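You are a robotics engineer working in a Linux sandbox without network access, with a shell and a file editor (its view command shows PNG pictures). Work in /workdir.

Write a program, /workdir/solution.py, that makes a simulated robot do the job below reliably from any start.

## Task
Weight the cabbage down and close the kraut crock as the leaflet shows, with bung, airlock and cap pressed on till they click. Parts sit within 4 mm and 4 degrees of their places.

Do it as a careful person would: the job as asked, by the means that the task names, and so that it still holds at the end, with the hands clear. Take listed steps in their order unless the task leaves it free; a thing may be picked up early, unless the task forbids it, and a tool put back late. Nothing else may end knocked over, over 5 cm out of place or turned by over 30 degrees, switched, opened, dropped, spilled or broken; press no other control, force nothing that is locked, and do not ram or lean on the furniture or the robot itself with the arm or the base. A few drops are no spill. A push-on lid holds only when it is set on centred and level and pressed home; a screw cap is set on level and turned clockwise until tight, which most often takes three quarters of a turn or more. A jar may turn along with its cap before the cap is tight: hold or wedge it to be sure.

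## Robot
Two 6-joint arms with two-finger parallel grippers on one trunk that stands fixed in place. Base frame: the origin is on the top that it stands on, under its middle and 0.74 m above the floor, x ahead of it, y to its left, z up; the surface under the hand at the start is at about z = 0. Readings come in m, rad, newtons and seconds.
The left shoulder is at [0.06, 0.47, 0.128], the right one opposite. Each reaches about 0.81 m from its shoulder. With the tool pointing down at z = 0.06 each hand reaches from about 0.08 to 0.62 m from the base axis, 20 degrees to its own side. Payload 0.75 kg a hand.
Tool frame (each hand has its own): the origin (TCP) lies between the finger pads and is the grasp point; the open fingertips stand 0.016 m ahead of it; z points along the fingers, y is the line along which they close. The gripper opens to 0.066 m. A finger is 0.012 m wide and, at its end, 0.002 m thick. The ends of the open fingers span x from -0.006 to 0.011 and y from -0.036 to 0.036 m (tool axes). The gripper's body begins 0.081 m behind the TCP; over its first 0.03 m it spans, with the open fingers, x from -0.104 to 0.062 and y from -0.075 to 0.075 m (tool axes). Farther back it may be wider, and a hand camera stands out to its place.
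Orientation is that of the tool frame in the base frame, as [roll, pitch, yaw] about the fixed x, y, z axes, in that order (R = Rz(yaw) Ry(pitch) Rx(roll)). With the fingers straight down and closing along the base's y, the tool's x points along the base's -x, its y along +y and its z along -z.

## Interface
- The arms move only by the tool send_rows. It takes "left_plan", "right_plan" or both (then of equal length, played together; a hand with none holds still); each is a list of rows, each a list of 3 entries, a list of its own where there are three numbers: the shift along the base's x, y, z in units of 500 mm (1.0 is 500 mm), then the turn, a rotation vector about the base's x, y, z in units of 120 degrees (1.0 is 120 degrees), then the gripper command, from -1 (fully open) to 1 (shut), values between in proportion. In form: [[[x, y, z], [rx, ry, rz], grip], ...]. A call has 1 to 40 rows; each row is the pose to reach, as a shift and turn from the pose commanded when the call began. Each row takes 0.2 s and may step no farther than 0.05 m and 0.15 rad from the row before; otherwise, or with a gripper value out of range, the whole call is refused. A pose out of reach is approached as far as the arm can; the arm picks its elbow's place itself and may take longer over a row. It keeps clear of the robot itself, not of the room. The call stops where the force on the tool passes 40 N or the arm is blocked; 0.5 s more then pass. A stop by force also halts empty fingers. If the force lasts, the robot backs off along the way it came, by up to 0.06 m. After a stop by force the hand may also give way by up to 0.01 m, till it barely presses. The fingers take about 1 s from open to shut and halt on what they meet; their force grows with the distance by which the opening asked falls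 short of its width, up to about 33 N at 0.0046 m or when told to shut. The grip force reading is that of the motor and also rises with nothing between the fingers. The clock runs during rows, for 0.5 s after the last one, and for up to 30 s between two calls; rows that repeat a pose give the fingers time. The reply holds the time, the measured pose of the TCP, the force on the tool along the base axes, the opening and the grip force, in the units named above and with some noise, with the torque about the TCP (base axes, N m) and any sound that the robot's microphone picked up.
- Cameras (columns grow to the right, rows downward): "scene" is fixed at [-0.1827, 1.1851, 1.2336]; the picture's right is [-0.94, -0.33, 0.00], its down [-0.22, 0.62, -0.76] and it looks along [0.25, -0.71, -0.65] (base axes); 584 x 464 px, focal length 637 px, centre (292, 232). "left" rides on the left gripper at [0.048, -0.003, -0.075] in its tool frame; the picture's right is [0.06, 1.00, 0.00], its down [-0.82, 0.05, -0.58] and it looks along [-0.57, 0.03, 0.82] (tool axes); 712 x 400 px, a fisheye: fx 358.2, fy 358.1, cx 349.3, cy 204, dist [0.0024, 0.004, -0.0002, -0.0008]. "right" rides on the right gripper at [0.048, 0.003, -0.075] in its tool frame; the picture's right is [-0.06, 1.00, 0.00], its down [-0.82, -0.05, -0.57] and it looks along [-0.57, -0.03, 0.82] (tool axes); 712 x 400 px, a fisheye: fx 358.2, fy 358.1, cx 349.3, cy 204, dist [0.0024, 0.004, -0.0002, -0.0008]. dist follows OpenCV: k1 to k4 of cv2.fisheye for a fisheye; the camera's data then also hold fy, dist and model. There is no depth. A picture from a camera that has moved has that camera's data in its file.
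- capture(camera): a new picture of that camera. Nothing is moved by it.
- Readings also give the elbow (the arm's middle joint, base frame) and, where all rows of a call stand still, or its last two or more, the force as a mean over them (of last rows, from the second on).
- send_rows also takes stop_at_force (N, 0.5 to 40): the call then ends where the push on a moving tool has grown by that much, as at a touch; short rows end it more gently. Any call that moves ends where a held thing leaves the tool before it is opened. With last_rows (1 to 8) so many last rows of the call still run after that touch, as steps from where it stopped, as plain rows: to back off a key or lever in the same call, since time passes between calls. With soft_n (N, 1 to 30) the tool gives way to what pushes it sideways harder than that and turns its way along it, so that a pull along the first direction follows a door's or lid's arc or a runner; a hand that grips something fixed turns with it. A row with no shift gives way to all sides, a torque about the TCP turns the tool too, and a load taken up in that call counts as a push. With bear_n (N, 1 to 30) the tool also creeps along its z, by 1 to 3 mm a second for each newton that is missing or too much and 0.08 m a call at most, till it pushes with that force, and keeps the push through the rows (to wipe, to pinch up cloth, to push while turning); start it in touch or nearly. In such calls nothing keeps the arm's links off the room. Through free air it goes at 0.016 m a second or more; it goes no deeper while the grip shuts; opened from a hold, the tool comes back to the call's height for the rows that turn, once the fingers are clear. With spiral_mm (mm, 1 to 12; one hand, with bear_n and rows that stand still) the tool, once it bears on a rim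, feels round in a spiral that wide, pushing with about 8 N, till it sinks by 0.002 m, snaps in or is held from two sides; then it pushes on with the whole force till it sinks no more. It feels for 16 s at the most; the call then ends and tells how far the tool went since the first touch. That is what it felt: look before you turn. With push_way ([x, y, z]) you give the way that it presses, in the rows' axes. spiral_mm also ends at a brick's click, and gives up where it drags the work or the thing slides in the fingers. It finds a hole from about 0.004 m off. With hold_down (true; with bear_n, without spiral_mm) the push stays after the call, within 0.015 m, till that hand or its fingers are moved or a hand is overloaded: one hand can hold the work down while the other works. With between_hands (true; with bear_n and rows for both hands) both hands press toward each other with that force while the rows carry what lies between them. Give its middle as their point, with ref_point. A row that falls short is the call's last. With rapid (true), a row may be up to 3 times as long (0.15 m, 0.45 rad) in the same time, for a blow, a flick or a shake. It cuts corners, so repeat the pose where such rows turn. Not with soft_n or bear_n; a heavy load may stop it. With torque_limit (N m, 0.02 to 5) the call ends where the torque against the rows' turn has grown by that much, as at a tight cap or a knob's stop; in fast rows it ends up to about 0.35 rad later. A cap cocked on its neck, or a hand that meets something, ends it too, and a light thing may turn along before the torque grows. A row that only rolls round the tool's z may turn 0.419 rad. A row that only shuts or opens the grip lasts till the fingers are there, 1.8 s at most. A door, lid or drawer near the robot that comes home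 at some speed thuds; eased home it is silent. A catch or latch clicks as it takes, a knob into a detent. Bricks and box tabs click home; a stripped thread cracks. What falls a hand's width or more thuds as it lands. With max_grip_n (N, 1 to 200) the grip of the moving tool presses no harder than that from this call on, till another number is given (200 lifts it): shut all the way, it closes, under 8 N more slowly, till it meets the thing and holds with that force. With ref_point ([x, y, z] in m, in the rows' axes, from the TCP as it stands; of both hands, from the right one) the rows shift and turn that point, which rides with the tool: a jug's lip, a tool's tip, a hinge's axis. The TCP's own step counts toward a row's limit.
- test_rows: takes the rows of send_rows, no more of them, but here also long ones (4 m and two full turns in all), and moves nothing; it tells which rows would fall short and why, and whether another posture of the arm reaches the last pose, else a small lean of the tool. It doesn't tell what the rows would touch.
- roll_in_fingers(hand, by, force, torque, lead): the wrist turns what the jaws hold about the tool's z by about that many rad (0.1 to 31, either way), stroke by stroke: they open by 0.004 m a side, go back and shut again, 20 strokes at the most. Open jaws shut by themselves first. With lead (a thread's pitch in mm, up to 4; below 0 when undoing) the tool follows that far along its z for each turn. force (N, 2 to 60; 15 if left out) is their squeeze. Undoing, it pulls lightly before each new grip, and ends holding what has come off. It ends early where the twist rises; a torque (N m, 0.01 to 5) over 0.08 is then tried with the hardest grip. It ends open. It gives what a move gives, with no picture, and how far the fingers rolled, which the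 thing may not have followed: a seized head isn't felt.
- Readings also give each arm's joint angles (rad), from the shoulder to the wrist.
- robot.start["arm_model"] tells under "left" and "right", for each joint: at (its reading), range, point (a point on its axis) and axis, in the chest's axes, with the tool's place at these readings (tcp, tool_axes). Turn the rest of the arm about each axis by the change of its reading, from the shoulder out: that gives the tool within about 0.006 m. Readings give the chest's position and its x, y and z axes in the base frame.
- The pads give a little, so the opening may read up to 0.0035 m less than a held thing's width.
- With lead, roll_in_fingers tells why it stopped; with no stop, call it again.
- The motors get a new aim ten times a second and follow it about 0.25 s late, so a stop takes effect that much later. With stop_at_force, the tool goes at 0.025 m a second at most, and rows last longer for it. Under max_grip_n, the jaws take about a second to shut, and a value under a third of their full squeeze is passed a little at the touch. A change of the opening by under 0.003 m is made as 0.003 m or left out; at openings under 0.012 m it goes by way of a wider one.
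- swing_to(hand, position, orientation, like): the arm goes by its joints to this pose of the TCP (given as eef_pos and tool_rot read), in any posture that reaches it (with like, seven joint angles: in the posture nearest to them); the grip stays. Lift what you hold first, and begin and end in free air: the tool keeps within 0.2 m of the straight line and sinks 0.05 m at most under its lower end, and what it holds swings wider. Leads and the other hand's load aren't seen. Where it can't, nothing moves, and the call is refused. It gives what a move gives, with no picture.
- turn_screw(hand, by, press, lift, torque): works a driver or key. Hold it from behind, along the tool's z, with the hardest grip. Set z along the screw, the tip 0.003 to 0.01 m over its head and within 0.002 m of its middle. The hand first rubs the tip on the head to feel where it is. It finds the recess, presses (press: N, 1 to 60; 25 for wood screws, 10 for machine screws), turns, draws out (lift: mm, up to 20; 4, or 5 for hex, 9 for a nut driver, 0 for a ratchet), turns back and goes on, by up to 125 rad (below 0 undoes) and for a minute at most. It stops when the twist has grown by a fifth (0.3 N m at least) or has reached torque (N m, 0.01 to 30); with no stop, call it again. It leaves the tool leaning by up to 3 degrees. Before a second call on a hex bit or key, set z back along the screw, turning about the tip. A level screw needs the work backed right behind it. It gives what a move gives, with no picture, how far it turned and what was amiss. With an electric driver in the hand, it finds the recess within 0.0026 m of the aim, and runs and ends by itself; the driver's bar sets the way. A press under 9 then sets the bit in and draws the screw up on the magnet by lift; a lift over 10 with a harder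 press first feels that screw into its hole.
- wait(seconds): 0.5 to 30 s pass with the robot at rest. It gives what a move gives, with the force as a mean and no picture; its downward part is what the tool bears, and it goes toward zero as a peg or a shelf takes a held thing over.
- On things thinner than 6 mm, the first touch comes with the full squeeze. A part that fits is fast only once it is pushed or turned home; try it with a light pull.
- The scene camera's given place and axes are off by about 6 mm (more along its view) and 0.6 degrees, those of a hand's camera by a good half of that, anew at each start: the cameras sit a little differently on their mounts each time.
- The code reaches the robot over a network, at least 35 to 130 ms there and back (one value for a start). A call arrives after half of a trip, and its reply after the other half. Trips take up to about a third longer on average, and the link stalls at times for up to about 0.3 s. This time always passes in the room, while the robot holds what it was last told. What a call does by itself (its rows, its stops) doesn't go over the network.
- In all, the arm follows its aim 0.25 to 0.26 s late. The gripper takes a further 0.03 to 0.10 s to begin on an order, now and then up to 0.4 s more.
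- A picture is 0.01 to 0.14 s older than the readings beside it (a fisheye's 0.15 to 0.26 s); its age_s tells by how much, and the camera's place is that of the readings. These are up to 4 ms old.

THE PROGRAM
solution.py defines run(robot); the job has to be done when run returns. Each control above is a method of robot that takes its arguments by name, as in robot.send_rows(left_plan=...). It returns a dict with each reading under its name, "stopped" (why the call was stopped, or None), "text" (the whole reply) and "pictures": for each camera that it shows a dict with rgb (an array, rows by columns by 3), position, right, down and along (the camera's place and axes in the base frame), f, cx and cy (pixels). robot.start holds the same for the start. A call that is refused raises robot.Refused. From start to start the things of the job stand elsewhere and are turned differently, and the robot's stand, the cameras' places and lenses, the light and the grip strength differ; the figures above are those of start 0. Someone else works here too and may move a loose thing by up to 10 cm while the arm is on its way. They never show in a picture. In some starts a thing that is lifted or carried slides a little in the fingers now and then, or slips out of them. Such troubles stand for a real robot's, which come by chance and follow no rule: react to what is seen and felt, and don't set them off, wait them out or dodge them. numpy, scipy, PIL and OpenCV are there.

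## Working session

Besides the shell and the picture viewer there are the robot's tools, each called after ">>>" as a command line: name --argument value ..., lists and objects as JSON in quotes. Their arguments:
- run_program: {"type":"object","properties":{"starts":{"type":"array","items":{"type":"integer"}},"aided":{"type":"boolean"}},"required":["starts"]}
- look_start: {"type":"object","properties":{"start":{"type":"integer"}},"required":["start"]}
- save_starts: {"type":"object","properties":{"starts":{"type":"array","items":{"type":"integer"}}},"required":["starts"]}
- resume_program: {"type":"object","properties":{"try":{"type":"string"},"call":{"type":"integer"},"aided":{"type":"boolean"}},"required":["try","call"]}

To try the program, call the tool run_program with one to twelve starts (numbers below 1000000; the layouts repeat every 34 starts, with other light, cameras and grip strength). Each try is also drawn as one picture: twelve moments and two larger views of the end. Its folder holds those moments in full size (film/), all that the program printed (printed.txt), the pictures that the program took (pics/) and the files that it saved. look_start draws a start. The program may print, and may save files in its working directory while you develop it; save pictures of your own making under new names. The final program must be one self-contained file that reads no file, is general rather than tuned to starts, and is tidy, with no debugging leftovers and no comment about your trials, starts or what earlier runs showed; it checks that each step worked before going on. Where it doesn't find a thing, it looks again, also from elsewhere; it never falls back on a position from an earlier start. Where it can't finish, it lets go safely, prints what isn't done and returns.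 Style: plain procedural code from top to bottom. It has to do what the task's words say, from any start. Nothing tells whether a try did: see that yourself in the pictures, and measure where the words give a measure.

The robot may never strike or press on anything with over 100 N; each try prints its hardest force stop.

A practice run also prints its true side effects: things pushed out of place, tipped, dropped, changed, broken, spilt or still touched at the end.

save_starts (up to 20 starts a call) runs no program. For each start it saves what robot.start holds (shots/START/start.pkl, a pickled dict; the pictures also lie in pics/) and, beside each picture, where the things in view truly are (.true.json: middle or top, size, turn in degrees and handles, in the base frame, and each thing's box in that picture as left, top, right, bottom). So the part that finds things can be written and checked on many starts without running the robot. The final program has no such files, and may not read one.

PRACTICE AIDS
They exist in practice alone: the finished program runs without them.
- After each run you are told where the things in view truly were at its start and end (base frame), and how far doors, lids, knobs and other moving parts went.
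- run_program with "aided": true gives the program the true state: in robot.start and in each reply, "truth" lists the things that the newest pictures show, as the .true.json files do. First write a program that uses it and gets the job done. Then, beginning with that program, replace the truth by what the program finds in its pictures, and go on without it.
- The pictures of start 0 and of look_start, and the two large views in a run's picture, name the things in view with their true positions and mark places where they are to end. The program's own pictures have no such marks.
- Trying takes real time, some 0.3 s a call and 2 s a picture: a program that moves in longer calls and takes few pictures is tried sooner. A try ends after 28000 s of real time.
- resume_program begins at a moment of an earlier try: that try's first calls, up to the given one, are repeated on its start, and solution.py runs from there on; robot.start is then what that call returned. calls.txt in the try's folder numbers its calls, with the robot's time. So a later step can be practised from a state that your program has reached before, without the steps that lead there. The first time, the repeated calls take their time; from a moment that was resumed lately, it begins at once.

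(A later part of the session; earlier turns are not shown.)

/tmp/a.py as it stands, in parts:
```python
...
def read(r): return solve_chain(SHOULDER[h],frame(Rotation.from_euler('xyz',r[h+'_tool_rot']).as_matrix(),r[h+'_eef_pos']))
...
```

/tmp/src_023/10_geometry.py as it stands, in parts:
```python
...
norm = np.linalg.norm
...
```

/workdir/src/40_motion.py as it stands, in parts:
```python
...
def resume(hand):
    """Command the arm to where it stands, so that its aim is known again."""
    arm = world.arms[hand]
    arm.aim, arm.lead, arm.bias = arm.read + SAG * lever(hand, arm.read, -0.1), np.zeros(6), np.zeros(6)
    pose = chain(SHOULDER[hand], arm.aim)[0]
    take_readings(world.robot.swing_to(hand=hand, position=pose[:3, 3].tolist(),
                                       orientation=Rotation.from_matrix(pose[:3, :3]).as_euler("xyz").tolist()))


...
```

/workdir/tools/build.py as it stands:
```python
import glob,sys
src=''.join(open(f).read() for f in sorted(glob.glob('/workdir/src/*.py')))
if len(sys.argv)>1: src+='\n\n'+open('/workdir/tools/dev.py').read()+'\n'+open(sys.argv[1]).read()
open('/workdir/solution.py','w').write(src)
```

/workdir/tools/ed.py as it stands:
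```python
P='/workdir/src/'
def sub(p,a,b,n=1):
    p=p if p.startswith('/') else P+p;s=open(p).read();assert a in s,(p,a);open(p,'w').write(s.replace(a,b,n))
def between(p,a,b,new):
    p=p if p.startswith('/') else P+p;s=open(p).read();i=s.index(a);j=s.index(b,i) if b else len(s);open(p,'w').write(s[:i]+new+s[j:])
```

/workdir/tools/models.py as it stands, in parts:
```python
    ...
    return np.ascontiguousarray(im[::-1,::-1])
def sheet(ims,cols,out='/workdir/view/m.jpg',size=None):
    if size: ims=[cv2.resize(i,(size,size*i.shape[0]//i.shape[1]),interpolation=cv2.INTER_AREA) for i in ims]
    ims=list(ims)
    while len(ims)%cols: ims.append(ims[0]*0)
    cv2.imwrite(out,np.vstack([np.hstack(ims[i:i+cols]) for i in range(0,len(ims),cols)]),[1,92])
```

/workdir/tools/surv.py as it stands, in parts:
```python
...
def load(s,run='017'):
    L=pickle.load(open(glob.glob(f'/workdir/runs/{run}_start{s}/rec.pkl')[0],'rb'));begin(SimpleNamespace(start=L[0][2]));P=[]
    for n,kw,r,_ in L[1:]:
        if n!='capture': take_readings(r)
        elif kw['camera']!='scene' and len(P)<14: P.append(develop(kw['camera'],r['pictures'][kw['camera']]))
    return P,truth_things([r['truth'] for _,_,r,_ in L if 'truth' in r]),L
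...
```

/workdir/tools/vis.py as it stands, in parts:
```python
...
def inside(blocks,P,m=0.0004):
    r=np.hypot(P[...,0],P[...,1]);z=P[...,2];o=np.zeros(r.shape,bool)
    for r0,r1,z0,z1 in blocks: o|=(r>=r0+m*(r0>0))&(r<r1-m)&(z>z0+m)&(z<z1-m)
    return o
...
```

>>> run_program --starts '[302,303,304,305,306,307,308,309,310,311,312,313]' --aided false

```text
start 302: the program ran to its end; ended at 992 s after 443 calls; force stops 0; side effects: none; picture: runs/026_start302/film.png
truly, at the start (base frame, m): kraut crock middle [0.272, -0.01, 0.066], turned -89.0 degrees; wooden follower middle [0.26, 0.172, 0.022], turned -81.0 degrees; half weight middle [0.301, 0.293, 0.017], turned 171.0 degrees; half weight middle [0.456, 0.339, 0.017], turned 159.0 degrees; rubber gasket middle [0.42, 0.155, 0.018], turned -90.0 degrees; crock lid middle [0.133, -0.184, 0.019], turned 5.0 degrees; red float middle [0.417, -0.073, 0.017], turned 11.0 degrees; rubber bung middle [0.483, -0.152, 0.014], turned -82.0 degrees; airlock middle [0.379, -0.39, 0.018], turned 10.0 degrees; airlock cap middle [0.133, -0.316, 0.007], turned 45.0 degrees; drying block middle [0.396, -0.192, 0.015], turned -75.0 degrees; ring rest middle [0.42, 0.155, 0.008], turned -90.0 degrees; leaflet middle [0.644, 0.002, 0.133], turned -96.0 degrees; kraut tamper middle [0.48, -0.52, 0.127], turned -90.0 degrees; pickling salt box middle [0.3, -0.55, 0.055], turned -98.0 degrees
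truly, at the end (base frame, m): kraut crock middle [0.273, -0.01, 0.066], turned -89.0 degrees; rubber gasket middle [0.272, -0.009, 0.124], turned -150.0 degrees; crock lid middle [0.273, -0.01, 0.138], turned -119.0 degrees; red float middle [0.273, -0.01, 0.207], turned 3.0 degrees; rubber bung middle [0.273, -0.01, 0.156], turned -77.0 degrees; airlock middle [0.273, -0.01, 0.189], turned -74.0 degrees; airlock cap middle [0.273, -0.01, 0.227], turned -73.0 degrees; cabbage middle [0.3, 0.565, 0.068], turned -70.0 degrees; pickling salt box middle [0.3, -0.55, 0.055], turned -98.0 degrees; kraut tamper middle [0.48, -0.52, 0.127], turned -90.0 degrees; cabbage middle [0.5, 0.545, 0.068], turned 50.0 degrees

start 303: the program ran to its end; ended at 979 s after 475 calls; force stops 0; side effects: none; picture: runs/026_start303/film.png
truly, at the start (base frame, m): kraut crock middle [0.269, -0.116, 0.066], turned -1.0 degrees; wooden follower middle [0.196, 0.053, 0.022], turned -4.0 degrees; half weight middle [0.225, 0.286, 0.017], turned -148.0 degrees; half weight middle [0.417, 0.259, 0.017], turned -23.0 degrees; rubber gasket middle [0.392, 0.075, 0.018], turned -108.0 degrees; crock lid middle [0.243, -0.351, 0.019], turned -67.0 degrees; red float middle [0.409, -0.149, 0.017], turned -92.0 degrees; rubber bung middle [0.395, -0.485, 0.014], turned -63.0 degrees; airlock middle [0.41, -0.085, 0.018], turned 144.0 degrees; airlock cap middle [0.382, -0.377, 0.007], turned -151.0 degrees; kraut tamper middle [0.48, -0.62, 0.127], turned -90.0 degrees; ring rest middle [0.392, 0.075, 0.008], turned -108.0 degrees; pickling salt box middle [0.3, -0.65, 0.055], turned -98.0 degrees; drying block middle [0.405, -0.265, 0.015], turned -90.0 degrees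; leaflet middle [0.629, -0.067, 0.133], turned -88.0 degrees; cabbage middle [0.3, 0.465, 0.068], turned -70.0 degrees
truly, at the end (base frame, m): kraut crock middle [0.269, -0.116, 0.066], turned -1.0 degrees; rubber gasket middle [0.269, -0.115, 0.124], turned -108.0 degrees; crock lid middle [0.269, -0.114, 0.138], turned 113.0 degrees; red float middle [0.268, -0.115, 0.207], turned 140.0 degrees; rubber bung middle [0.269, -0.114, 0.156], turned 170.0 degrees; airlock middle [0.269, -0.114, 0.189], turned -60.0 degrees; airlock cap middle [0.269, -0.114, 0.227], turned -163.0 degrees; cabbage middle [0.3, 0.465, 0.068], turned -70.0 degrees; pickling salt box middle [0.3, -0.65, 0.055], turned -98.0 degrees; cabbage middle [0.5, 0.445, 0.068], turned 50.0 degrees; kraut tamper middle [0.48, -0.62, 0.127], turned -90.0 degrees; drying block middle [0.405, -0.265, 0.015], turned -90.0 degrees
Placing the bung: the bung can't be set down as it is held.

start 304: the program ran to its end; ended at 1041 s after 474 calls; force stops 0; side effects: none; picture: runs/026_start304/film.png
truly, at the start (base frame, m): kraut crock middle [0.28, 0.0, 0.066], turned -90.0 degrees; wooden follower middle [0.25, 0.181, 0.022], turned -15.0 degrees; half weight middle [0.254, 0.346, 0.017], turned 58.0 degrees; half weight middle [0.422, 0.36, 0.017], turned -31.0 degrees; rubber gasket middle [0.42, 0.155, 0.018], turned -90.0 degrees; crock lid middle [0.207, -0.28, 0.019], turned -6.0 degrees; red float middle [0.408, -0.38, 0.017], turned 149.0 degrees; rubber bung middle [0.43, 0.007, 0.014], turned 44.0 degrees; airlock middle [0.398, -0.294, 0.018], turned 128.0 degrees; airlock cap middle [0.323, -0.132, 0.007], turned 152.0 degrees; drying block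 middle [0.405, -0.165, 0.015], turned -90.0 degrees; ring rest middle [0.42, 0.155, 0.008], turned -90.0 degrees; leaflet middle [0.634, -0.096, 0.133], turned -96.0 degrees; kraut tamper middle [0.48, -0.52, 0.127], turned -90.0 degrees; pickling salt box middle [0.3, -0.55, 0.055], turned -98.0 degrees
truly, at the end (base frame, m): kraut crock middle [0.28, 0.0, 0.066], turned -90.0 degrees; rubber gasket middle [0.28, 0.001, 0.124], turned -121.0 degrees; crock lid middle [0.28, 0.0, 0.138], turned 98.0 degrees; red float middle [0.28, -0.001, 0.207], turned -51.0 degrees; rubber bung middle [0.28, 0.0, 0.156], turned 44.0 degrees; airlock middle [0.28, 0.0, 0.189], turned -60.0 degrees; airlock cap middle [0.28, 0.0, 0.227], turned 109.0 degrees; cabbage middle [0.3, 0.565, 0.068], turned -70.0 degrees; pickling salt box middle [0.3, -0.55, 0.055], turned -98.0 degrees; kraut tamper middle [0.48, -0.52, 0.127], turned -90.0 degrees; cabbage middle [0.5, 0.545, 0.068], turned 50.0 degrees
Placing the weight 1: the weight 1 is not where it was.
Placing the lid: the right arm was stopped: stopped in row 5 (right hand): the held thing left the tool; the commanded pose is now the measured one.

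start 305: the program ran to its end; ended at 1011 s after 443 calls; force stops 0; side effects: none; picture: runs/026_start305/film.png
truly, at the start (base frame, m): kraut crock middle [0.175, -0.146, 0.066], turned -176.0 degrees; wooden follower middle [0.171, 0.044, 0.022], turned -179.0 degrees; half weight middle [0.263, 0.189, 0.017], turned -87.0 degrees; half weight middle [0.395, 0.158, 0.017], turned -5.0 degrees; rubber gasket middle [0.428, 0.013, 0.018], turned -84.0 degrees; crock lid middle [0.232, -0.413, 0.019], turned -111.0 degrees; red float middle [0.439, -0.472, 0.017], turned -142.0 degrees; rubber bung middle [0.305, -0.013, 0.014], turned 43.0 degrees; airlock middle [0.513, -0.361, 0.018], turned -138.0 degrees; airlock cap middle [0.396, -0.561, 0.007], turned -111.0 degrees; cabbage middle [0.3, 0.415, 0.068], turned -70.0 degrees; cabbage middle [0.5, 0.395, 0.068], turned 50.0 degrees; pickling salt box middle [0.3, -0.7, 0.055], turned -98.0 degrees; kraut tamper middle [0.48, -0.67, 0.127], turned -90.0 degrees; drying block middle [0.429, -0.313, 0.015], turned -66.0 degrees
truly, at the end (base frame, m): kraut crock middle [0.175, -0.146, 0.066], turned -176.0 degrees; rubber gasket middle [0.174, -0.146, 0.124], turned -70.0 degrees; crock lid middle [0.175, -0.147, 0.138], turned 145.0 degrees; red float middle [0.176, -0.145, 0.207], turned 166.0 degrees; rubber bung middle [0.175, -0.147, 0.156], turned -11.0 degrees; airlock middle [0.175, -0.147, 0.189], turned -101.0 degrees; airlock cap middle [0.175, -0.147, 0.227], turned 82.0 degrees; cabbage middle [0.3, 0.415, 0.068], turned -70.0 degrees; cabbage middle [0.5, 0.395, 0.068], turned 50.0 degrees; pickling salt box middle [0.3, -0.7, 0.055], turned -98.0 degrees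; kraut tamper middle [0.48, -0.67, 0.127], turned -90.0 degrees; drying block middle [0.429, -0.313, 0.015], turned -66.0 degrees
Placing the airlock: the airlock is not where it was.

start 306: the program ran to its end; ended at 931 s after 432 calls; force stops 0; side effects: none; picture: runs/026_start306/film.png
truly, at the start (base frame, m): kraut crock middle [0.238, -0.097, 0.066], turned -91.0 degrees; wooden follower middle [0.258, 0.079, 0.022], turned -88.0 degrees; half weight middle [0.122, 0.127, 0.017], turned 180.0 degrees; half weight middle [0.487, 0.256, 0.017], turned -129.0 degrees; rubber gasket middle [0.418, 0.026, 0.018], turned -88.0 degrees; crock lid middle [0.164, -0.27, 0.019], turned 1.0 degrees; red float middle [0.387, -0.112, 0.017], turned -74.0 degrees; rubber bung middle [0.451, -0.268, 0.014], turned 2.0 degrees; airlock middle [0.46, -0.153, 0.018], turned -154.0 degrees; airlock cap middle [0.309, -0.431, 0.007], turned 140.0 degrees; kraut tamper middle [0.48, -0.62, 0.127], turned -90.0 degrees; pickling salt box middle [0.3, -0.65, 0.055], turned -98.0 degrees; ring rest middle [0.418, 0.026, 0.008], turned -88.0 degrees; drying block middle [0.404, -0.283, 0.015], turned -95.0 degrees; leaflet middle [0.641, -0.045, 0.133], turned -90.0 degrees; cabbage middle [0.3, 0.465, 0.068], turned -70.0 degrees
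truly, at the end (base frame, m): kraut crock middle [0.238, -0.097, 0.066], turned -91.0 degrees; rubber gasket middle [0.238, -0.097, 0.124], turned -118.0 degrees; crock lid middle [0.238, -0.097, 0.138], turned -10.0 degrees; red float middle [0.238, -0.098, 0.207], turned -107.0 degrees; rubber bung middle [0.238, -0.097, 0.156], turned 0.0 degrees; airlock middle [0.238, -0.097, 0.189], turned -15.0 degrees; airlock cap middle [0.238, -0.097, 0.227], turned -70.0 degrees; cabbage middle [0.3, 0.465, 0.068], turned -70.0 degrees; pickling salt box middle [0.3, -0.65, 0.055], turned -98.0 degrees; cabbage middle [0.5, 0.445, 0.068], turned 50.0 degrees; kraut tamper middle [0.48, -0.62, 0.127], turned -90.0 degrees; drying block middle [0.403, -0.283, 0.015], turned -95.0 degrees
Placing the airlock: the airlock is not where it was.

start 307: the program ran to its end; ended at 926 s after 434 calls; force stops 0; side effects: none; picture: runs/026_start307/film.png
truly, at the start (base frame, m): kraut crock middle [0.232, -0.001, 0.066], turned -88.0 degrees; wooden follower middle [0.215, 0.169, 0.022], turned -76.0 degrees; half weight middle [0.197, 0.338, 0.017], turned -14.0 degrees; half weight middle [0.539, 0.336, 0.017], turned -77.0 degrees; rubber gasket middle [0.426, 0.109, 0.018], turned -103.0 degrees; crock lid middle [0.243, -0.212, 0.019], turned -88.0 degrees; red float middle [0.203, -0.415, 0.017], turned -146.0 degrees; rubber bung middle [0.252, -0.327, 0.014], turned -138.0 degrees; airlock middle [0.361, -0.418, 0.018], turned -109.0 degrees; airlock cap middle [0.378, -0.273, 0.007], turned 90.0 degrees; ring rest middle [0.426, 0.109, 0.008], turned -103.0 degrees; pickling salt box middle [0.3, -0.55, 0.055], turned -98.0 degrees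; kraut tamper middle [0.48, -0.52, 0.127], turned -90.0 degrees; leaflet middle [0.636, 0.007, 0.133], turned -88.0 degrees; drying block middle [0.405, -0.165, 0.015], turned -90.0 degrees
truly, at the end (base frame, m): kraut crock middle [0.232, -0.001, 0.066], turned -88.0 degrees; crock lid middle [0.233, 0.0, 0.138], turned 2.0 degrees; red float middle [0.233, 0.0, 0.207], turned 94.0 degrees; rubber bung middle [0.233, 0.0, 0.156], turned 83.0 degrees; airlock middle [0.233, 0.0, 0.189], turned -60.0 degrees; airlock cap middle [0.233, 0.0, 0.227], turned -74.0 degrees; cabbage middle [0.3, 0.565, 0.068], turned -70.0 degrees; pickling salt box middle [0.3, -0.55, 0.055], turned -98.0 degrees; kraut tamper middle [0.48, -0.52, 0.127], turned -90.0 degrees; cabbage middle [0.5, 0.545, 0.068], turned 50.0 degrees
Placing the lid: the lid is not where it was.

start 308: the program ran to its end; ended at 837 s after 405 calls; force stops 0; side effects: none; picture: runs/026_start308/film.png
truly, at the start (base frame, m): kraut crock middle [0.28, 0.0, 0.066], turned -90.0 degrees; wooden follower middle [0.231, 0.171, 0.022], turned 5.0 degrees; half weight middle [0.237, 0.324, 0.017], turned -122.0 degrees; half weight middle [0.534, 0.372, 0.017], turned -165.0 degrees; rubber gasket middle [0.444, 0.183, 0.018], turned -120.0 degrees; crock lid middle [0.21, -0.201, 0.019], turned 168.0 degrees; red float middle [0.468, -0.295, 0.017], turned 133.0 degrees; rubber bung middle [0.477, 0.027, 0.014], turned -79.0 degrees; airlock middle [0.301, -0.369, 0.018], turned 159.0 degrees; airlock cap middle [0.395, -0.385, 0.007], turned 144.0 degrees; ring rest middle [0.444, 0.183, 0.008], turned -120.0 degrees; pickling salt box middle [0.3, -0.55,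 0.055], turned -98.0 degrees; kraut tamper middle [0.48, -0.52, 0.127], turned -90.0 degrees; drying block middle [0.405, -0.165, 0.015], turned -90.0 degrees; leaflet middle [0.629, -0.152, 0.133], turned -86.0 degrees
truly, at the end (base frame, m): kraut crock middle [0.28, 0.0, 0.066], turned -90.0 degrees; rubber gasket middle [0.28, 0.001, 0.124], turned -150.0 degrees; crock lid middle [0.279, 0.001, 0.138], turned 69.0 degrees; red float middle [0.279, 0.001, 0.207], turned 117.0 degrees; rubber bung middle [0.279, 0.001, 0.156], turned -109.0 degrees; airlock middle [0.279, 0.001, 0.189], turned -61.0 degrees; airlock cap middle [0.279, 0.001, 0.227], turned 25.0 degrees; cabbage middle [0.3, 0.565, 0.068], turned -70.0 degrees; pickling salt box middle [0.3, -0.55, 0.055], turned -98.0 degrees; kraut tamper middle [0.48, -0.52, 0.127], turned -90.0 degrees; cabbage middle [0.5, 0.545, 0.068], turned 50.0 degrees

start 309: the program ran to its end; ended at 845 s after 402 calls; force stops 0; side effects: none; picture: runs/026_start309/film.png
truly, at the start (base frame, m): kraut crock middle [0.28, 0.0, 0.066], turned -90.0 degrees; wooden follower middle [0.174, 0.177, 0.022], turned 79.0 degrees; half weight middle [0.298, 0.355, 0.017], turned -144.0 degrees; half weight middle [0.458, 0.339, 0.017], turned 114.0 degrees; rubber gasket middle [0.411, 0.175, 0.018], turned -87.0 degrees; crock lid middle [0.205, -0.188, 0.019], turned -74.0 degrees; red float middle [0.338, -0.343, 0.017], turned -80.0 degrees; rubber bung middle [0.389, -0.302, 0.014], turned 37.0 degrees; airlock middle [0.078, -0.14, 0.018], turned -167.0 degrees; airlock cap middle [0.473, -0.268, 0.007], turned 19.0 degrees; drying block middle [0.405, -0.165, 0.015],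 turned -90.0 degrees; ring rest middle [0.411, 0.175, 0.008], turned -87.0 degrees; leaflet middle [0.634, 0.029, 0.133], turned -98.0 degrees; kraut tamper middle [0.48, -0.52, 0.127], turned -90.0 degrees
truly, at the end (base frame, m): kraut crock middle [0.28, 0.0, 0.066], turned -90.0 degrees; rubber gasket middle [0.279, 0.0, 0.124], turned -131.0 degrees; crock lid middle [0.279, -0.001, 0.138], turned 173.0 degrees; red float middle [0.279, -0.002, 0.207], turned 65.0 degrees; rubber bung middle [0.279, -0.001, 0.156], turned -22.0 degrees; airlock middle [0.279, -0.001, 0.189], turned -60.0 degrees; airlock cap middle [0.279, -0.001, 0.227], turned -13.0 degrees; cabbage middle [0.3, 0.565, 0.068], turned -70.0 degrees; pickling salt box middle [0.3, -0.55, 0.055], turned -98.0 degrees; kraut tamper middle [0.48, -0.52, 0.127], turned -90.0 degrees; cabbage middle [0.5, 0.545, 0.068], turned 50.0 degrees

start 310: the program ran to its end; ended at 1084 s after 482 calls; force stops 0; side effects: none; picture: runs/026_start310/film.png
truly, at the start (base frame, m): kraut crock middle [0.214, -0.062, 0.066], turned 170.0 degrees; wooden follower middle [0.157, 0.129, 0.022], turned -60.0 degrees; half weight middle [0.305, 0.342, 0.017], turned -127.0 degrees; half weight middle [0.541, 0.329, 0.017], turned -8.0 degrees; rubber gasket middle [0.436, 0.107, 0.018], turned -85.0 degrees; crock lid middle [0.161, -0.308, 0.019], turned 176.0 degrees; red float middle [0.489, -0.306, 0.017], turned 132.0 degrees; rubber bung middle [0.425, -0.019, 0.014], turned -132.0 degrees; airlock middle [0.463, -0.205, 0.018], turned 83.0 degrees; airlock cap middle [0.291, -0.282, 0.007], turned -2.0 degrees; drying block middle [0.405, -0.165, 0.015], turned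 -90.0 degrees; ring rest middle [0.436, 0.107, 0.008], turned -85.0 degrees; leaflet middle [0.627, -0.107, 0.133], turned -90.0 degrees; kraut tamper middle [0.48, -0.52, 0.127], turned -90.0 degrees; pickling salt box middle [0.3, -0.55, 0.055], turned -98.0 degrees
truly, at the end (base frame, m): kraut crock middle [0.214, -0.062, 0.066], turned 170.0 degrees; rubber gasket middle [0.215, -0.062, 0.124], turned -144.0 degrees; crock lid middle [0.215, -0.063, 0.138], turned 86.0 degrees; red float middle [0.215, -0.064, 0.207], turned -87.0 degrees; rubber bung middle [0.215, -0.063, 0.156], turned -119.0 degrees; airlock middle [0.215, -0.063, 0.189], turned -45.0 degrees; airlock cap middle [0.215, -0.063, 0.227], turned 74.0 degrees; cabbage middle [0.3, 0.565, 0.068], turned -70.0 degrees; pickling salt box middle [0.3, -0.55, 0.055], turned -98.0 degrees; kraut tamper middle [0.48, -0.52, 0.127], turned -90.0 degrees; cabbage middle [0.5, 0.545, 0.068], turned 50.0 degrees
Placing the follower: the follower is not where it was.
Placing the weight 2: the left arm was stopped: stopped in row 7 (left hand): the held thing left the tool; the commanded pose is now the measured one.

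start 311: the program ran to its end; ended at 1039 s after 472 calls; force stops 0; side effects: none; picture: runs/026_start311/film.png
truly, at the start (base frame, m): kraut crock middle [0.232, -0.144, 0.066], turned -92.0 degrees; wooden follower middle [0.184, 0.052, 0.022], turned -126.0 degrees; half weight middle [0.155, 0.235, 0.017], turned -83.0 degrees; half weight middle [0.417, 0.183, 0.017], turned -101.0 degrees; rubber gasket middle [0.411, 0.013, 0.018], turned -90.0 degrees; crock lid middle [0.225, -0.333, 0.019], turned -80.0 degrees; red float middle [0.292, -0.564, 0.017], turned -147.0 degrees; rubber bung middle [0.461, -0.35, 0.014], turned 18.0 degrees; airlock middle [0.258, -0.478, 0.018], turned -137.0 degrees; airlock cap middle [0.419, -0.491, 0.007], turned 176.0 degrees; cabbage middle [0.3, 0.415, 0.068], turned -70.0 degrees; cabbage middle [0.5, 0.395, 0.068], turned 50.0 degrees; pickling salt box middle [0.3, -0.7, 0.055], turned -98.0 degrees; drying block middle [0.405, -0.315, 0.015], turned -90.0 degrees; kraut tamper middle [0.48, -0.67, 0.127], turned -90.0 degrees; leaflet middle [0.617, -0.251, 0.133], turned -93.0 degrees
truly, at the end (base frame, m): kraut crock middle [0.232, -0.144, 0.066], turned -92.0 degrees; rubber gasket middle [0.232, -0.144, 0.124], turned -18.0 degrees; crock lid middle [0.232, -0.145, 0.138], turned -120.0 degrees; red float middle [0.233, -0.145, 0.207], turned 71.0 degrees; rubber bung middle [0.232, -0.145, 0.156], turned 156.0 degrees; airlock middle [0.232, -0.145, 0.189], turned -53.0 degrees; airlock cap middle [0.232, -0.145, 0.227], turned 176.0 degrees; cabbage middle [0.3, 0.415, 0.068], turned -70.0 degrees; cabbage middle [0.5, 0.395, 0.068], turned 50.0 degrees; pickling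 salt box middle [0.3, -0.7, 0.055], turned -98.0 degrees; drying block middle [0.405, -0.315, 0.015], turned -90.0 degrees; kraut tamper middle [0.48, -0.67, 0.127], turned -90.0 degrees
Placing the follower: the right arm was stopped: stopped in row 5 (right hand): the held thing left the tool; the commanded pose is now the measured one.
Placing the weight 2: the weight 2 can't be set down as it is held.

start 312: the program ran to its end; ended at 1250 s after 538 calls; force stops 0; side effects: none; picture: runs/026_start312/film.png
truly, at the start (base frame, m): kraut crock middle [0.277, 0.041, 0.066], turned -87.0 degrees; wooden follower middle [0.229, 0.218, 0.022], turned -87.0 degrees; half weight middle [0.325, 0.37, 0.017], turned -47.0 degrees; half weight middle [0.543, 0.406, 0.017], turned 101.0 degrees; rubber gasket middle [0.42, 0.205, 0.018], turned -90.0 degrees; crock lid middle [0.2, -0.165, 0.019], turned 155.0 degrees; red float middle [0.161, -0.363, 0.017], turned -1.0 degrees; rubber bung middle [0.242, -0.299, 0.014], turned 163.0 degrees; airlock middle [0.4, -0.014, 0.018], turned -135.0 degrees; airlock cap middle [0.461, -0.306, 0.007], turned 53.0 degrees; drying block middle [0.411, -0.117, 0.015], turned -87.0 degrees; ring rest middle [0.42, 0.205, 0.008], turned -90.0 degrees; leaflet middle [0.638, 0.076, 0.133], turned -91.0 degrees
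truly, at the end (base frame, m): kraut crock middle [0.198, 0.078, 0.066], turned -86.0 degrees; rubber gasket middle [0.198, 0.078, 0.124], turned 179.0 degrees; crock lid middle [0.198, 0.077, 0.138], turned 68.0 degrees; red float middle [0.197, 0.077, 0.207], turned -117.0 degrees; rubber bung middle [0.198, 0.077, 0.156], turned 41.0 degrees; airlock middle [0.198, 0.077, 0.189], turned 57.0 degrees; airlock cap middle [0.198, 0.077, 0.227], turned 173.0 degrees; pickling salt box middle [0.3, -0.5, 0.055], turned -98.0 degrees; cabbage middle [0.3, 0.615, 0.068], turned -70.0 degrees; kraut tamper middle [0.48, -0.47, 0.127], turned -90.0 degrees; cabbage middle [0.5, 0.595, 0.068], turned 50.0 degrees
Placing the follower: the crock is not where it was.
Placing the weight 1: the left arm was stopped: stopped in row 5 (left hand): the held thing left the tool; the commanded pose is now the measured one.
Placing the weight 2: the left arm was stopped: stopped in row 8 (left hand): the held thing left the tool; the commanded pose is now the measured one.

start 313: the program ran to its end; ended at 953 s after 437 calls; force stops 0; side effects: none; picture: runs/026_start313/film.png
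truly, at the start (base frame, m): kraut crock middle [0.244, -0.01, 0.066], turned -83.0 degrees; wooden follower middle [0.238, 0.178, 0.022], turned 175.0 degrees; half weight middle [0.257, 0.386, 0.017], turned 136.0 degrees; half weight middle [0.45, 0.365, 0.017], turned 27.0 degrees; rubber gasket middle [0.44, 0.195, 0.018], turned -90.0 degrees; crock lid middle [0.14, -0.203, 0.019], turned -169.0 degrees; red float middle [0.489, -0.25, 0.017], turned -169.0 degrees; rubber bung middle [0.353, -0.154, 0.014], turned 81.0 degrees; airlock middle [0.378, -0.364, 0.018], turned 50.0 degrees; airlock cap middle [0.287, -0.146, 0.007], turned 66.0 degrees; ring rest middle [0.44, 0.195, 0.008], turned -90.0 degrees; pickling salt box middle [0.3, -0.55, 0.055], turned -98.0 degrees; kraut tamper middle [0.48, -0.52, 0.127], turned -90.0 degrees; leaflet middle [0.635, 0.017, 0.133], turned -87.0 degrees; drying block middle [0.405, -0.165, 0.015], turned -90.0 degrees
truly, at the end (base frame, m): kraut crock middle [0.244, -0.01, 0.066], turned -83.0 degrees; rubber gasket middle [0.244, -0.009, 0.124], turned -160.0 degrees; crock lid middle [0.244, -0.01, 0.138], turned -167.0 degrees; red float middle [0.244, -0.012, 0.207], turned -148.0 degrees; rubber bung middle [0.244, -0.01, 0.156], turned 21.0 degrees; airlock middle [0.244, -0.01, 0.189], turned -60.0 degrees; airlock cap middle [0.244, -0.01, 0.227], turned 20.0 degrees; cabbage middle [0.3, 0.565, 0.068], turned -70.0 degrees; pickling salt box middle [0.3, -0.55, 0.055], turned -98.0 degrees; kraut tamper middle [0.48, -0.52, 0.127], turned -90.0 degrees; cabbage middle [0.5, 0.545, 0.068], turned 50.0 degrees
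Placing the lid: the lid is not where it was.
```

View /workdir/runs/026_start312/film.png

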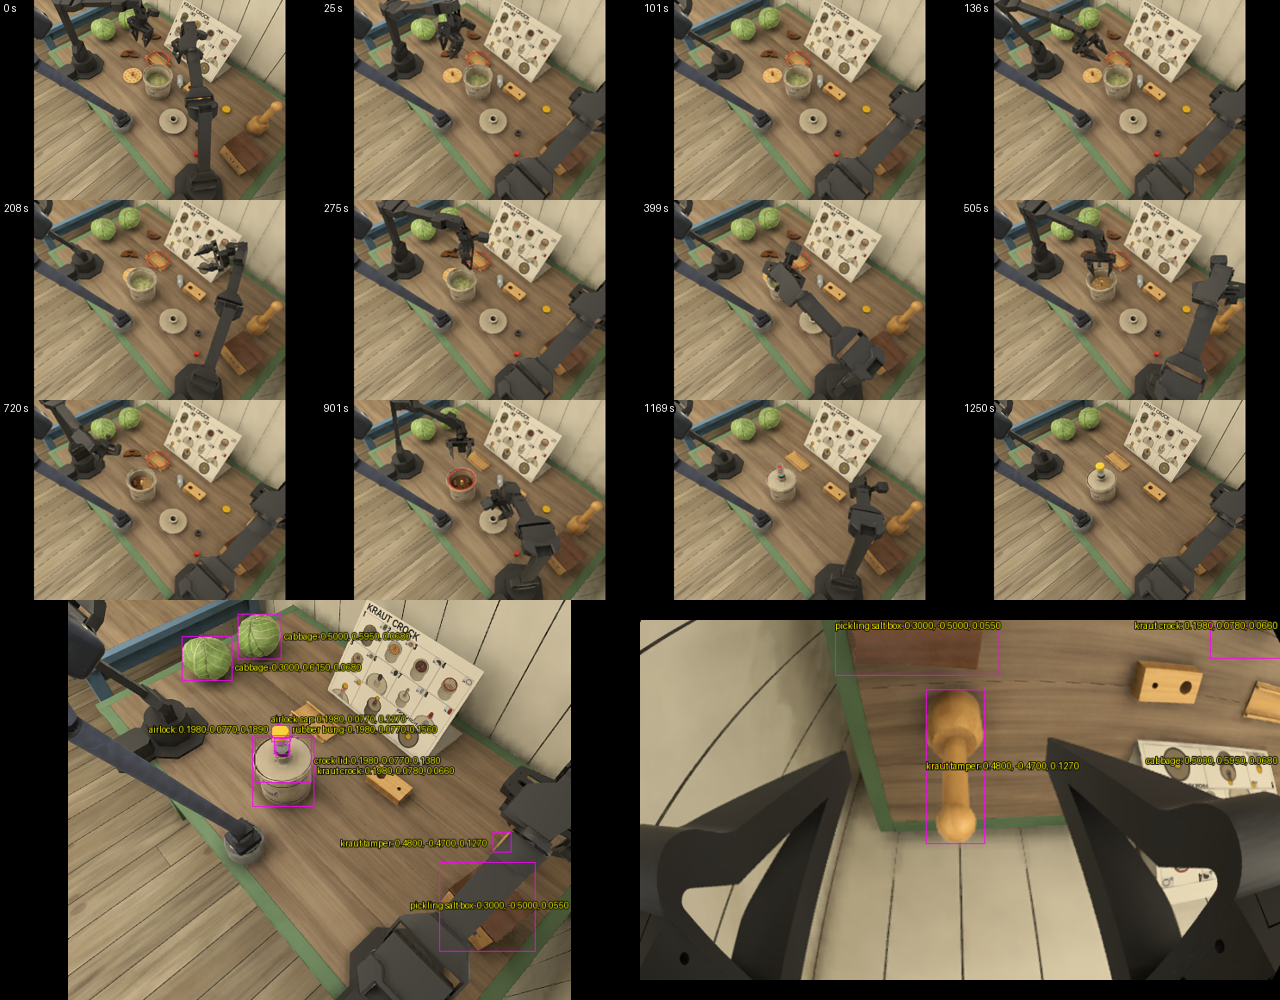

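```bash
cd /workdir
ls runs/026_start312 runs/026_start312/film; ls runs/026_start312/pics | wc -l; ls runs/026_start312/pics | head; cat tools/mont.py; head -30 runs/026_start312/calls.txt
```

```text
runs/026_start312:
calls.txt
film
film.png
pics
printed.txt
solution.py

runs/026_start312/film:
00_0s.png
01_25s.png
02_101s.png
03_136s.png
04_208s.png
05_275s.png
06_399s.png
07_505s.png
08_720s.png
09_901s.png
10_1169s.png
11_1250s.png
262
000_left.json
000_left.png
000_right.json
000_right.png
000_scene.json
000_scene.png
004_left.json
004_left.png
008_right.json
008_right.png
import sys,cv2,numpy as np,argparse
a=argparse.ArgumentParser();a.add_argument('f',nargs='+');a.add_argument('-o',default='view/m.jpg');a.add_argument('-c',type=int,default=2);a.add_argument('-s',type=float,default=1);a.add_argument('-r',action='store_true');a.add_argument('-k',default=None)
a=a.parse_args()
ims=[]
for f in a.f:
    im=cv2.imread(f)
    if a.k:
        x0,y0,x1,y1=map(int,a.k.split(','));im=im[y0:y1,x0:x1]
    if a.r: im=im[::-1,::-1]
    im=cv2.resize(im,None,fx=a.s,fy=a.s,interpolation=cv2.INTER_CUBIC if a.s>1 else cv2.INTER_AREA)
    cv2.putText(im,f.split('/')[-1][:-4],(4,14),0,.5,(255,255,0),1); ims.append(im)
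H=max(i.shape[0] for i in ims);W=max(i.shape[1] for i in ims)
ims=[cv2.copyMakeBorder(i,0,H-i.shape[0],0,W-i.shape[1],0) for i in ims]
while len(ims)%a.c: ims.append(ims[0]*0)
cv2.imwrite(a.o,np.vstack([np.hstack(ims[i:i+a.c]) for i in range(0,len(ims),a.c)]),[1,93])
1 0.8 s swing_to
2 6.1 s send_rows
3 6.2 s capture
4 7.1 s swing_to
5 13.2 s send_rows
6 13.3 s capture
7 13.4 s capture
8 16.4 s send_rows
9 16.5 s capture
10 18.7 s send_rows
11 18.8 s capture
12 22.0 s send_rows
13 22.0 s capture
14 25.4 s send_rows
15 25.5 s capture
16 30.1 s send_rows
17 30.2 s capture
18 35.0 s send_rows
19 35.1 s capture
20 39.1 s send_rows
21 39.2 s capture
22 42.2 s send_rows
23 42.2 s capture
24 45.0 s send_rows
25 45.0 s capture
26 47.9 s send_rows
27 47.9 s capture
28 51.4 s send_rows
29 51.4 s capture
30 55.5 s send_rows
```

```bash
cd /workdir && cat runs/026_start312/pics/008_right.json; grep -c . runs/026_start312/calls.txt; grep -i -m3 "snap" runs/026_start312/calls.txt; cat runs/026_start312/printed.txt; cat > tools/inside.py <<'EOF'
"""inside.py RUN x,y;x,y...  -> montage of the best view into each crock after both weights are in"""
import sys,glob,json,cv2,numpy as np
run=sys.argv[1];xy=[tuple(map(float,p.split(','))) for p in sys.argv[2].split(';')]
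tiles=[]
for d,(x,y) in zip(sorted(glob.glob(f'/workdir/runs/{run}_start*'),key=lambda s:int(s.split('start')[1])),xy):
    best=(-1,None)
    for f in sorted(glob.glob(d+'/pics/*.json')):
        if 'scene' in f: continue
        c=json.load(open(f));P=np.array(c['position']);R=np.array([c['right'],c['down'],c['along']])
        def proj(p):
            q=(p-P)@R.T;r=np.hypot(q[:,0],q[:,1]);return q[:,:2]*(np.arctan2(r,q[:,2])/r)[:,None]*c['f']+(c['cx'],c['cy'])
        v=P-(x,y,.095);el=np.degrees(np.arcsin(v[2]/np.linalg.norm(v)))
        if el<38 or np.linalg.norm(v)>.45: continue
        a=np.linspace(0,6.28,40);pts=np.vstack([np.c_[x+r*np.cos(a),y+r*np.sin(a),0*a+.095] for r in(.02,.03,.04)])
        u=proj(pts).astype(int)
        if u.min()<0 or u[:,0].max()>711 or u[:,1].max()>399: continue
        im=cv2.imread(f[:-5]+'.png');px=im[u[:,1],u[:,0]].astype(float)+5
        s=np.mean((px[:,2]/px[:,1]>1.3)&(px[:,2]<135)&(px[:,2]/px[:,0]>1.6))+.1*np.sin(np.radians(el))
        if s>best[0]:
            m=proj(np.array([[x,y,.1]]))[0];h=.11*c['f']/np.linalg.norm(v)
            M=np.array([[120/h,0,120-m[0]*120/h],[0,120/h,120-m[1]*120/h]]);best=(s,cv2.warpAffine(im,M,(240,240),flags=cv2.INTER_CUBIC),f)
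    t=best[1];cv2.putText(t,d.split('start')[1]+' '+best[2].split('/')[-1][:-5],(3,14),0,.45,(255,255,0),1);tiles.append(t)
while len(tiles)%4: tiles.append(tiles[0]*0)
cv2.imwrite('/workdir/view/m.jpg',np.vstack([np.hstack(tiles[i:i+4]) for i in range(0,len(tiles),4)]))
EOF
python tools/inside.py 026 "0.273,-0.01;0.269,-0.116;0.28,0;0.175,-0.146;0.238,-0.097;0.232,-0.001;0.28,0;0.28,0;0.214,-0.062;0.232,-0.144;0.198,0.078;0.244,-0.01"
```

```text
{"position": [0.2184, -0.4677, 0.4402], "right": [0.0525, 0.9985, 0.0121], "down": [0.6914, -0.045, 0.7211], "along": [0.7205, -0.0295, -0.6928], "f": 358.2, "cx": 349.3, "cy": 204.0, "fy": 358.1, "dist": [0.0024, 0.004, -0.0002, -0.0008], "model": "fisheye", "age_s": 0.214}538
Placing the follower: the crock is not where it was.
Placing the weight 1: the left arm was stopped: stopped in row 5 (left hand): the held thing left the tool; the commanded pose is now the measured one.
Placing the weight 2: the left arm was stopped: stopped in row 8 (left hand): the held thing left the tool; the commanded pose is now the measured one.
```

View /workdir/view/m.jpg

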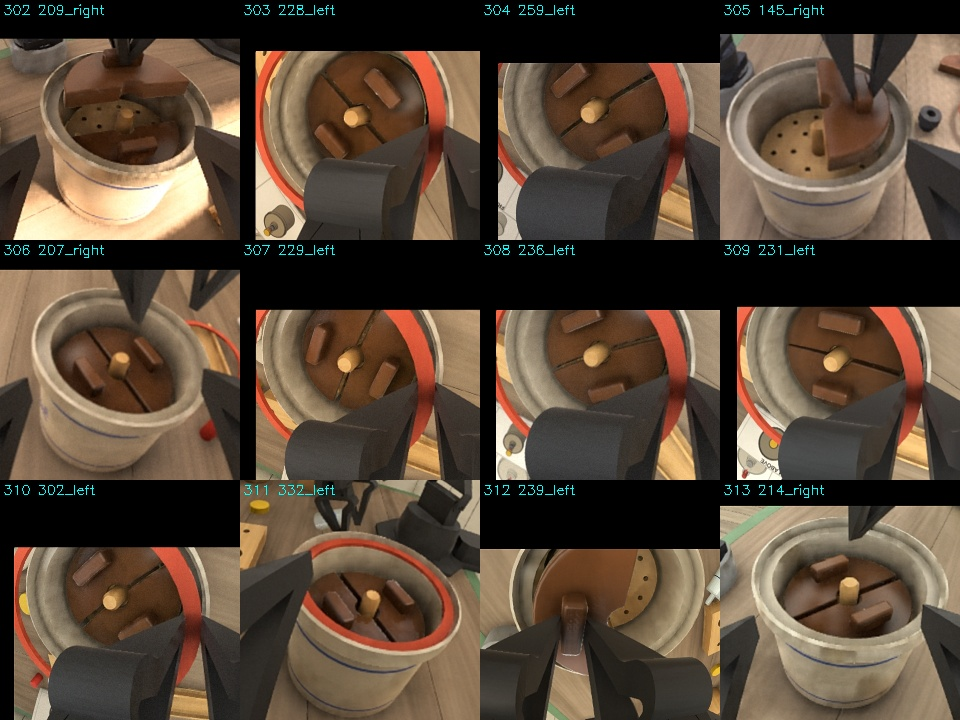

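```bash
cd /workdir && python - <<'EOF'
exec(open('tools/ed.py').read())
sub('/workdir/tools/inside.py',"if el<38 or","if el<20 or")
sub('/workdir/tools/inside.py',"""        s=np.mean((px[:,2]/px[:,1]>1.3)&(px[:,2]<135)&(px[:,2]/px[:,0]>1.6))+.1*np.sin(np.radians(el))
""","""        s=np.mean((px[:,2]/px[:,1]>1.3)&(px[:,2]<135)&(px[:,2]/px[:,0]>1.6))
        def red(z):
            w=np.clip(proj(np.c_[x+.068*np.cos(a),y+.068*np.sin(a),0*a+z]).astype(int),0,(711,399));g=cv2.dilate(((im[...,2]>1.7*im[...,1].astype(float))&(im[...,2]>110)).astype(np.uint8),np.ones((13,13)));return g[w[:,1],w[:,0]].mean()
        s=(s>.2)*(min(s,.5)+2*red(.124)+int(f.split('/')[-1][:3])*2e-3)
""")
EOF
python tools/inside.py 026 "0.273,-0.01;0.269,-0.116;0.28,0;0.175,-0.146;0.238,-0.097;0.232,-0.001;0.28,0;0.28,0;0.214,-0.062;0.232,-0.144;0.198,0.078;0.244,-0.01"
```

```text
(no output)
```

View /workdir/view/m.jpg

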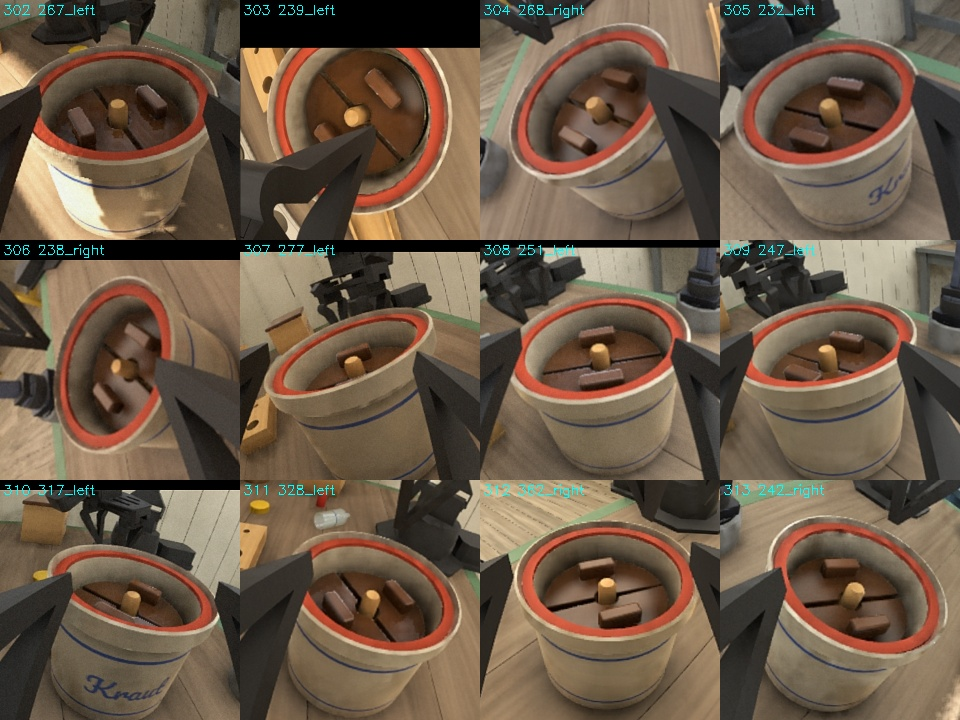

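```bash
cd /workdir && cat exp/full.py && cat exp/faults.py && head -3 exp/f1.py | cut -c1-200; python tools/build.py exp/full.py
```

```text
_run=run
def run(robot):
    robot=Rec(robot)
    try: _run(robot)
    finally: robot.save()
# full job, with parts let fall on the way (FAULTS: name -> where)
_run=run;_follow2=follow;_insert=insert;_travel=travel;ST=SimpleNamespace(todo={},armed=None,R=None)
def insert(step,plan):
    ST.armed=ST.todo.pop(step.name,None);ST.phase='climb'
    try: return _insert(step,plan)
    finally: ST.armed=None
def travel(hand,goal):
    if world.arms[hand].load: ST.phase='travel'
    _travel(hand,goal)
    if world.arms[hand].load: ST.phase='hover'
def follow(hand,postures,push=None):
    arm=world.arms[hand]
    if ST.armed and arm.load and ST.armed[0]==ST.phase:
        k=max(1,int(len(postures)*ST.armed[1]));ST.armed=None;_follow2(hand,postures[:k],push)
        note('INJECT drop',arm.load.name,ST.phase,pose_of(arm.load)[:3,3]*1e3,(pose_of(arm.load)-pose_of(world.things['crock']))[:2,3]*1e3)
        grip(hand,min(HOLDS[arm.load.kind][0]+.008,OPEN));grip(hand,0);raise Trouble('injected drop')
    return _follow2(hand,postures,push)
def run(robot):
    robot=Rec(robot);R=np.random.default_rng(int(abs(robot.start['left_eef_pos'][1])*1e6)+SEED)
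    for n in NAMES:
        u=R.random()
        if R.random()<PROB: ST.todo[n]=('climb',R.uniform(.3,1)) if u<P_CLIMB else ('travel',R.uniform(.3,1)) if u<.9 else ('hover',1)
    if LAST: del STEPS[LAST:]
    try: _run(robot)
    finally: robot.save()
# full job, with parts let fall on the way (FAULTS: name -> where)
_run=run;_follow2=follow;_insert=insert;_travel=travel;ST=SimpleNamespace(todo={},armed=None,R=None)
def insert(step,plan):
```

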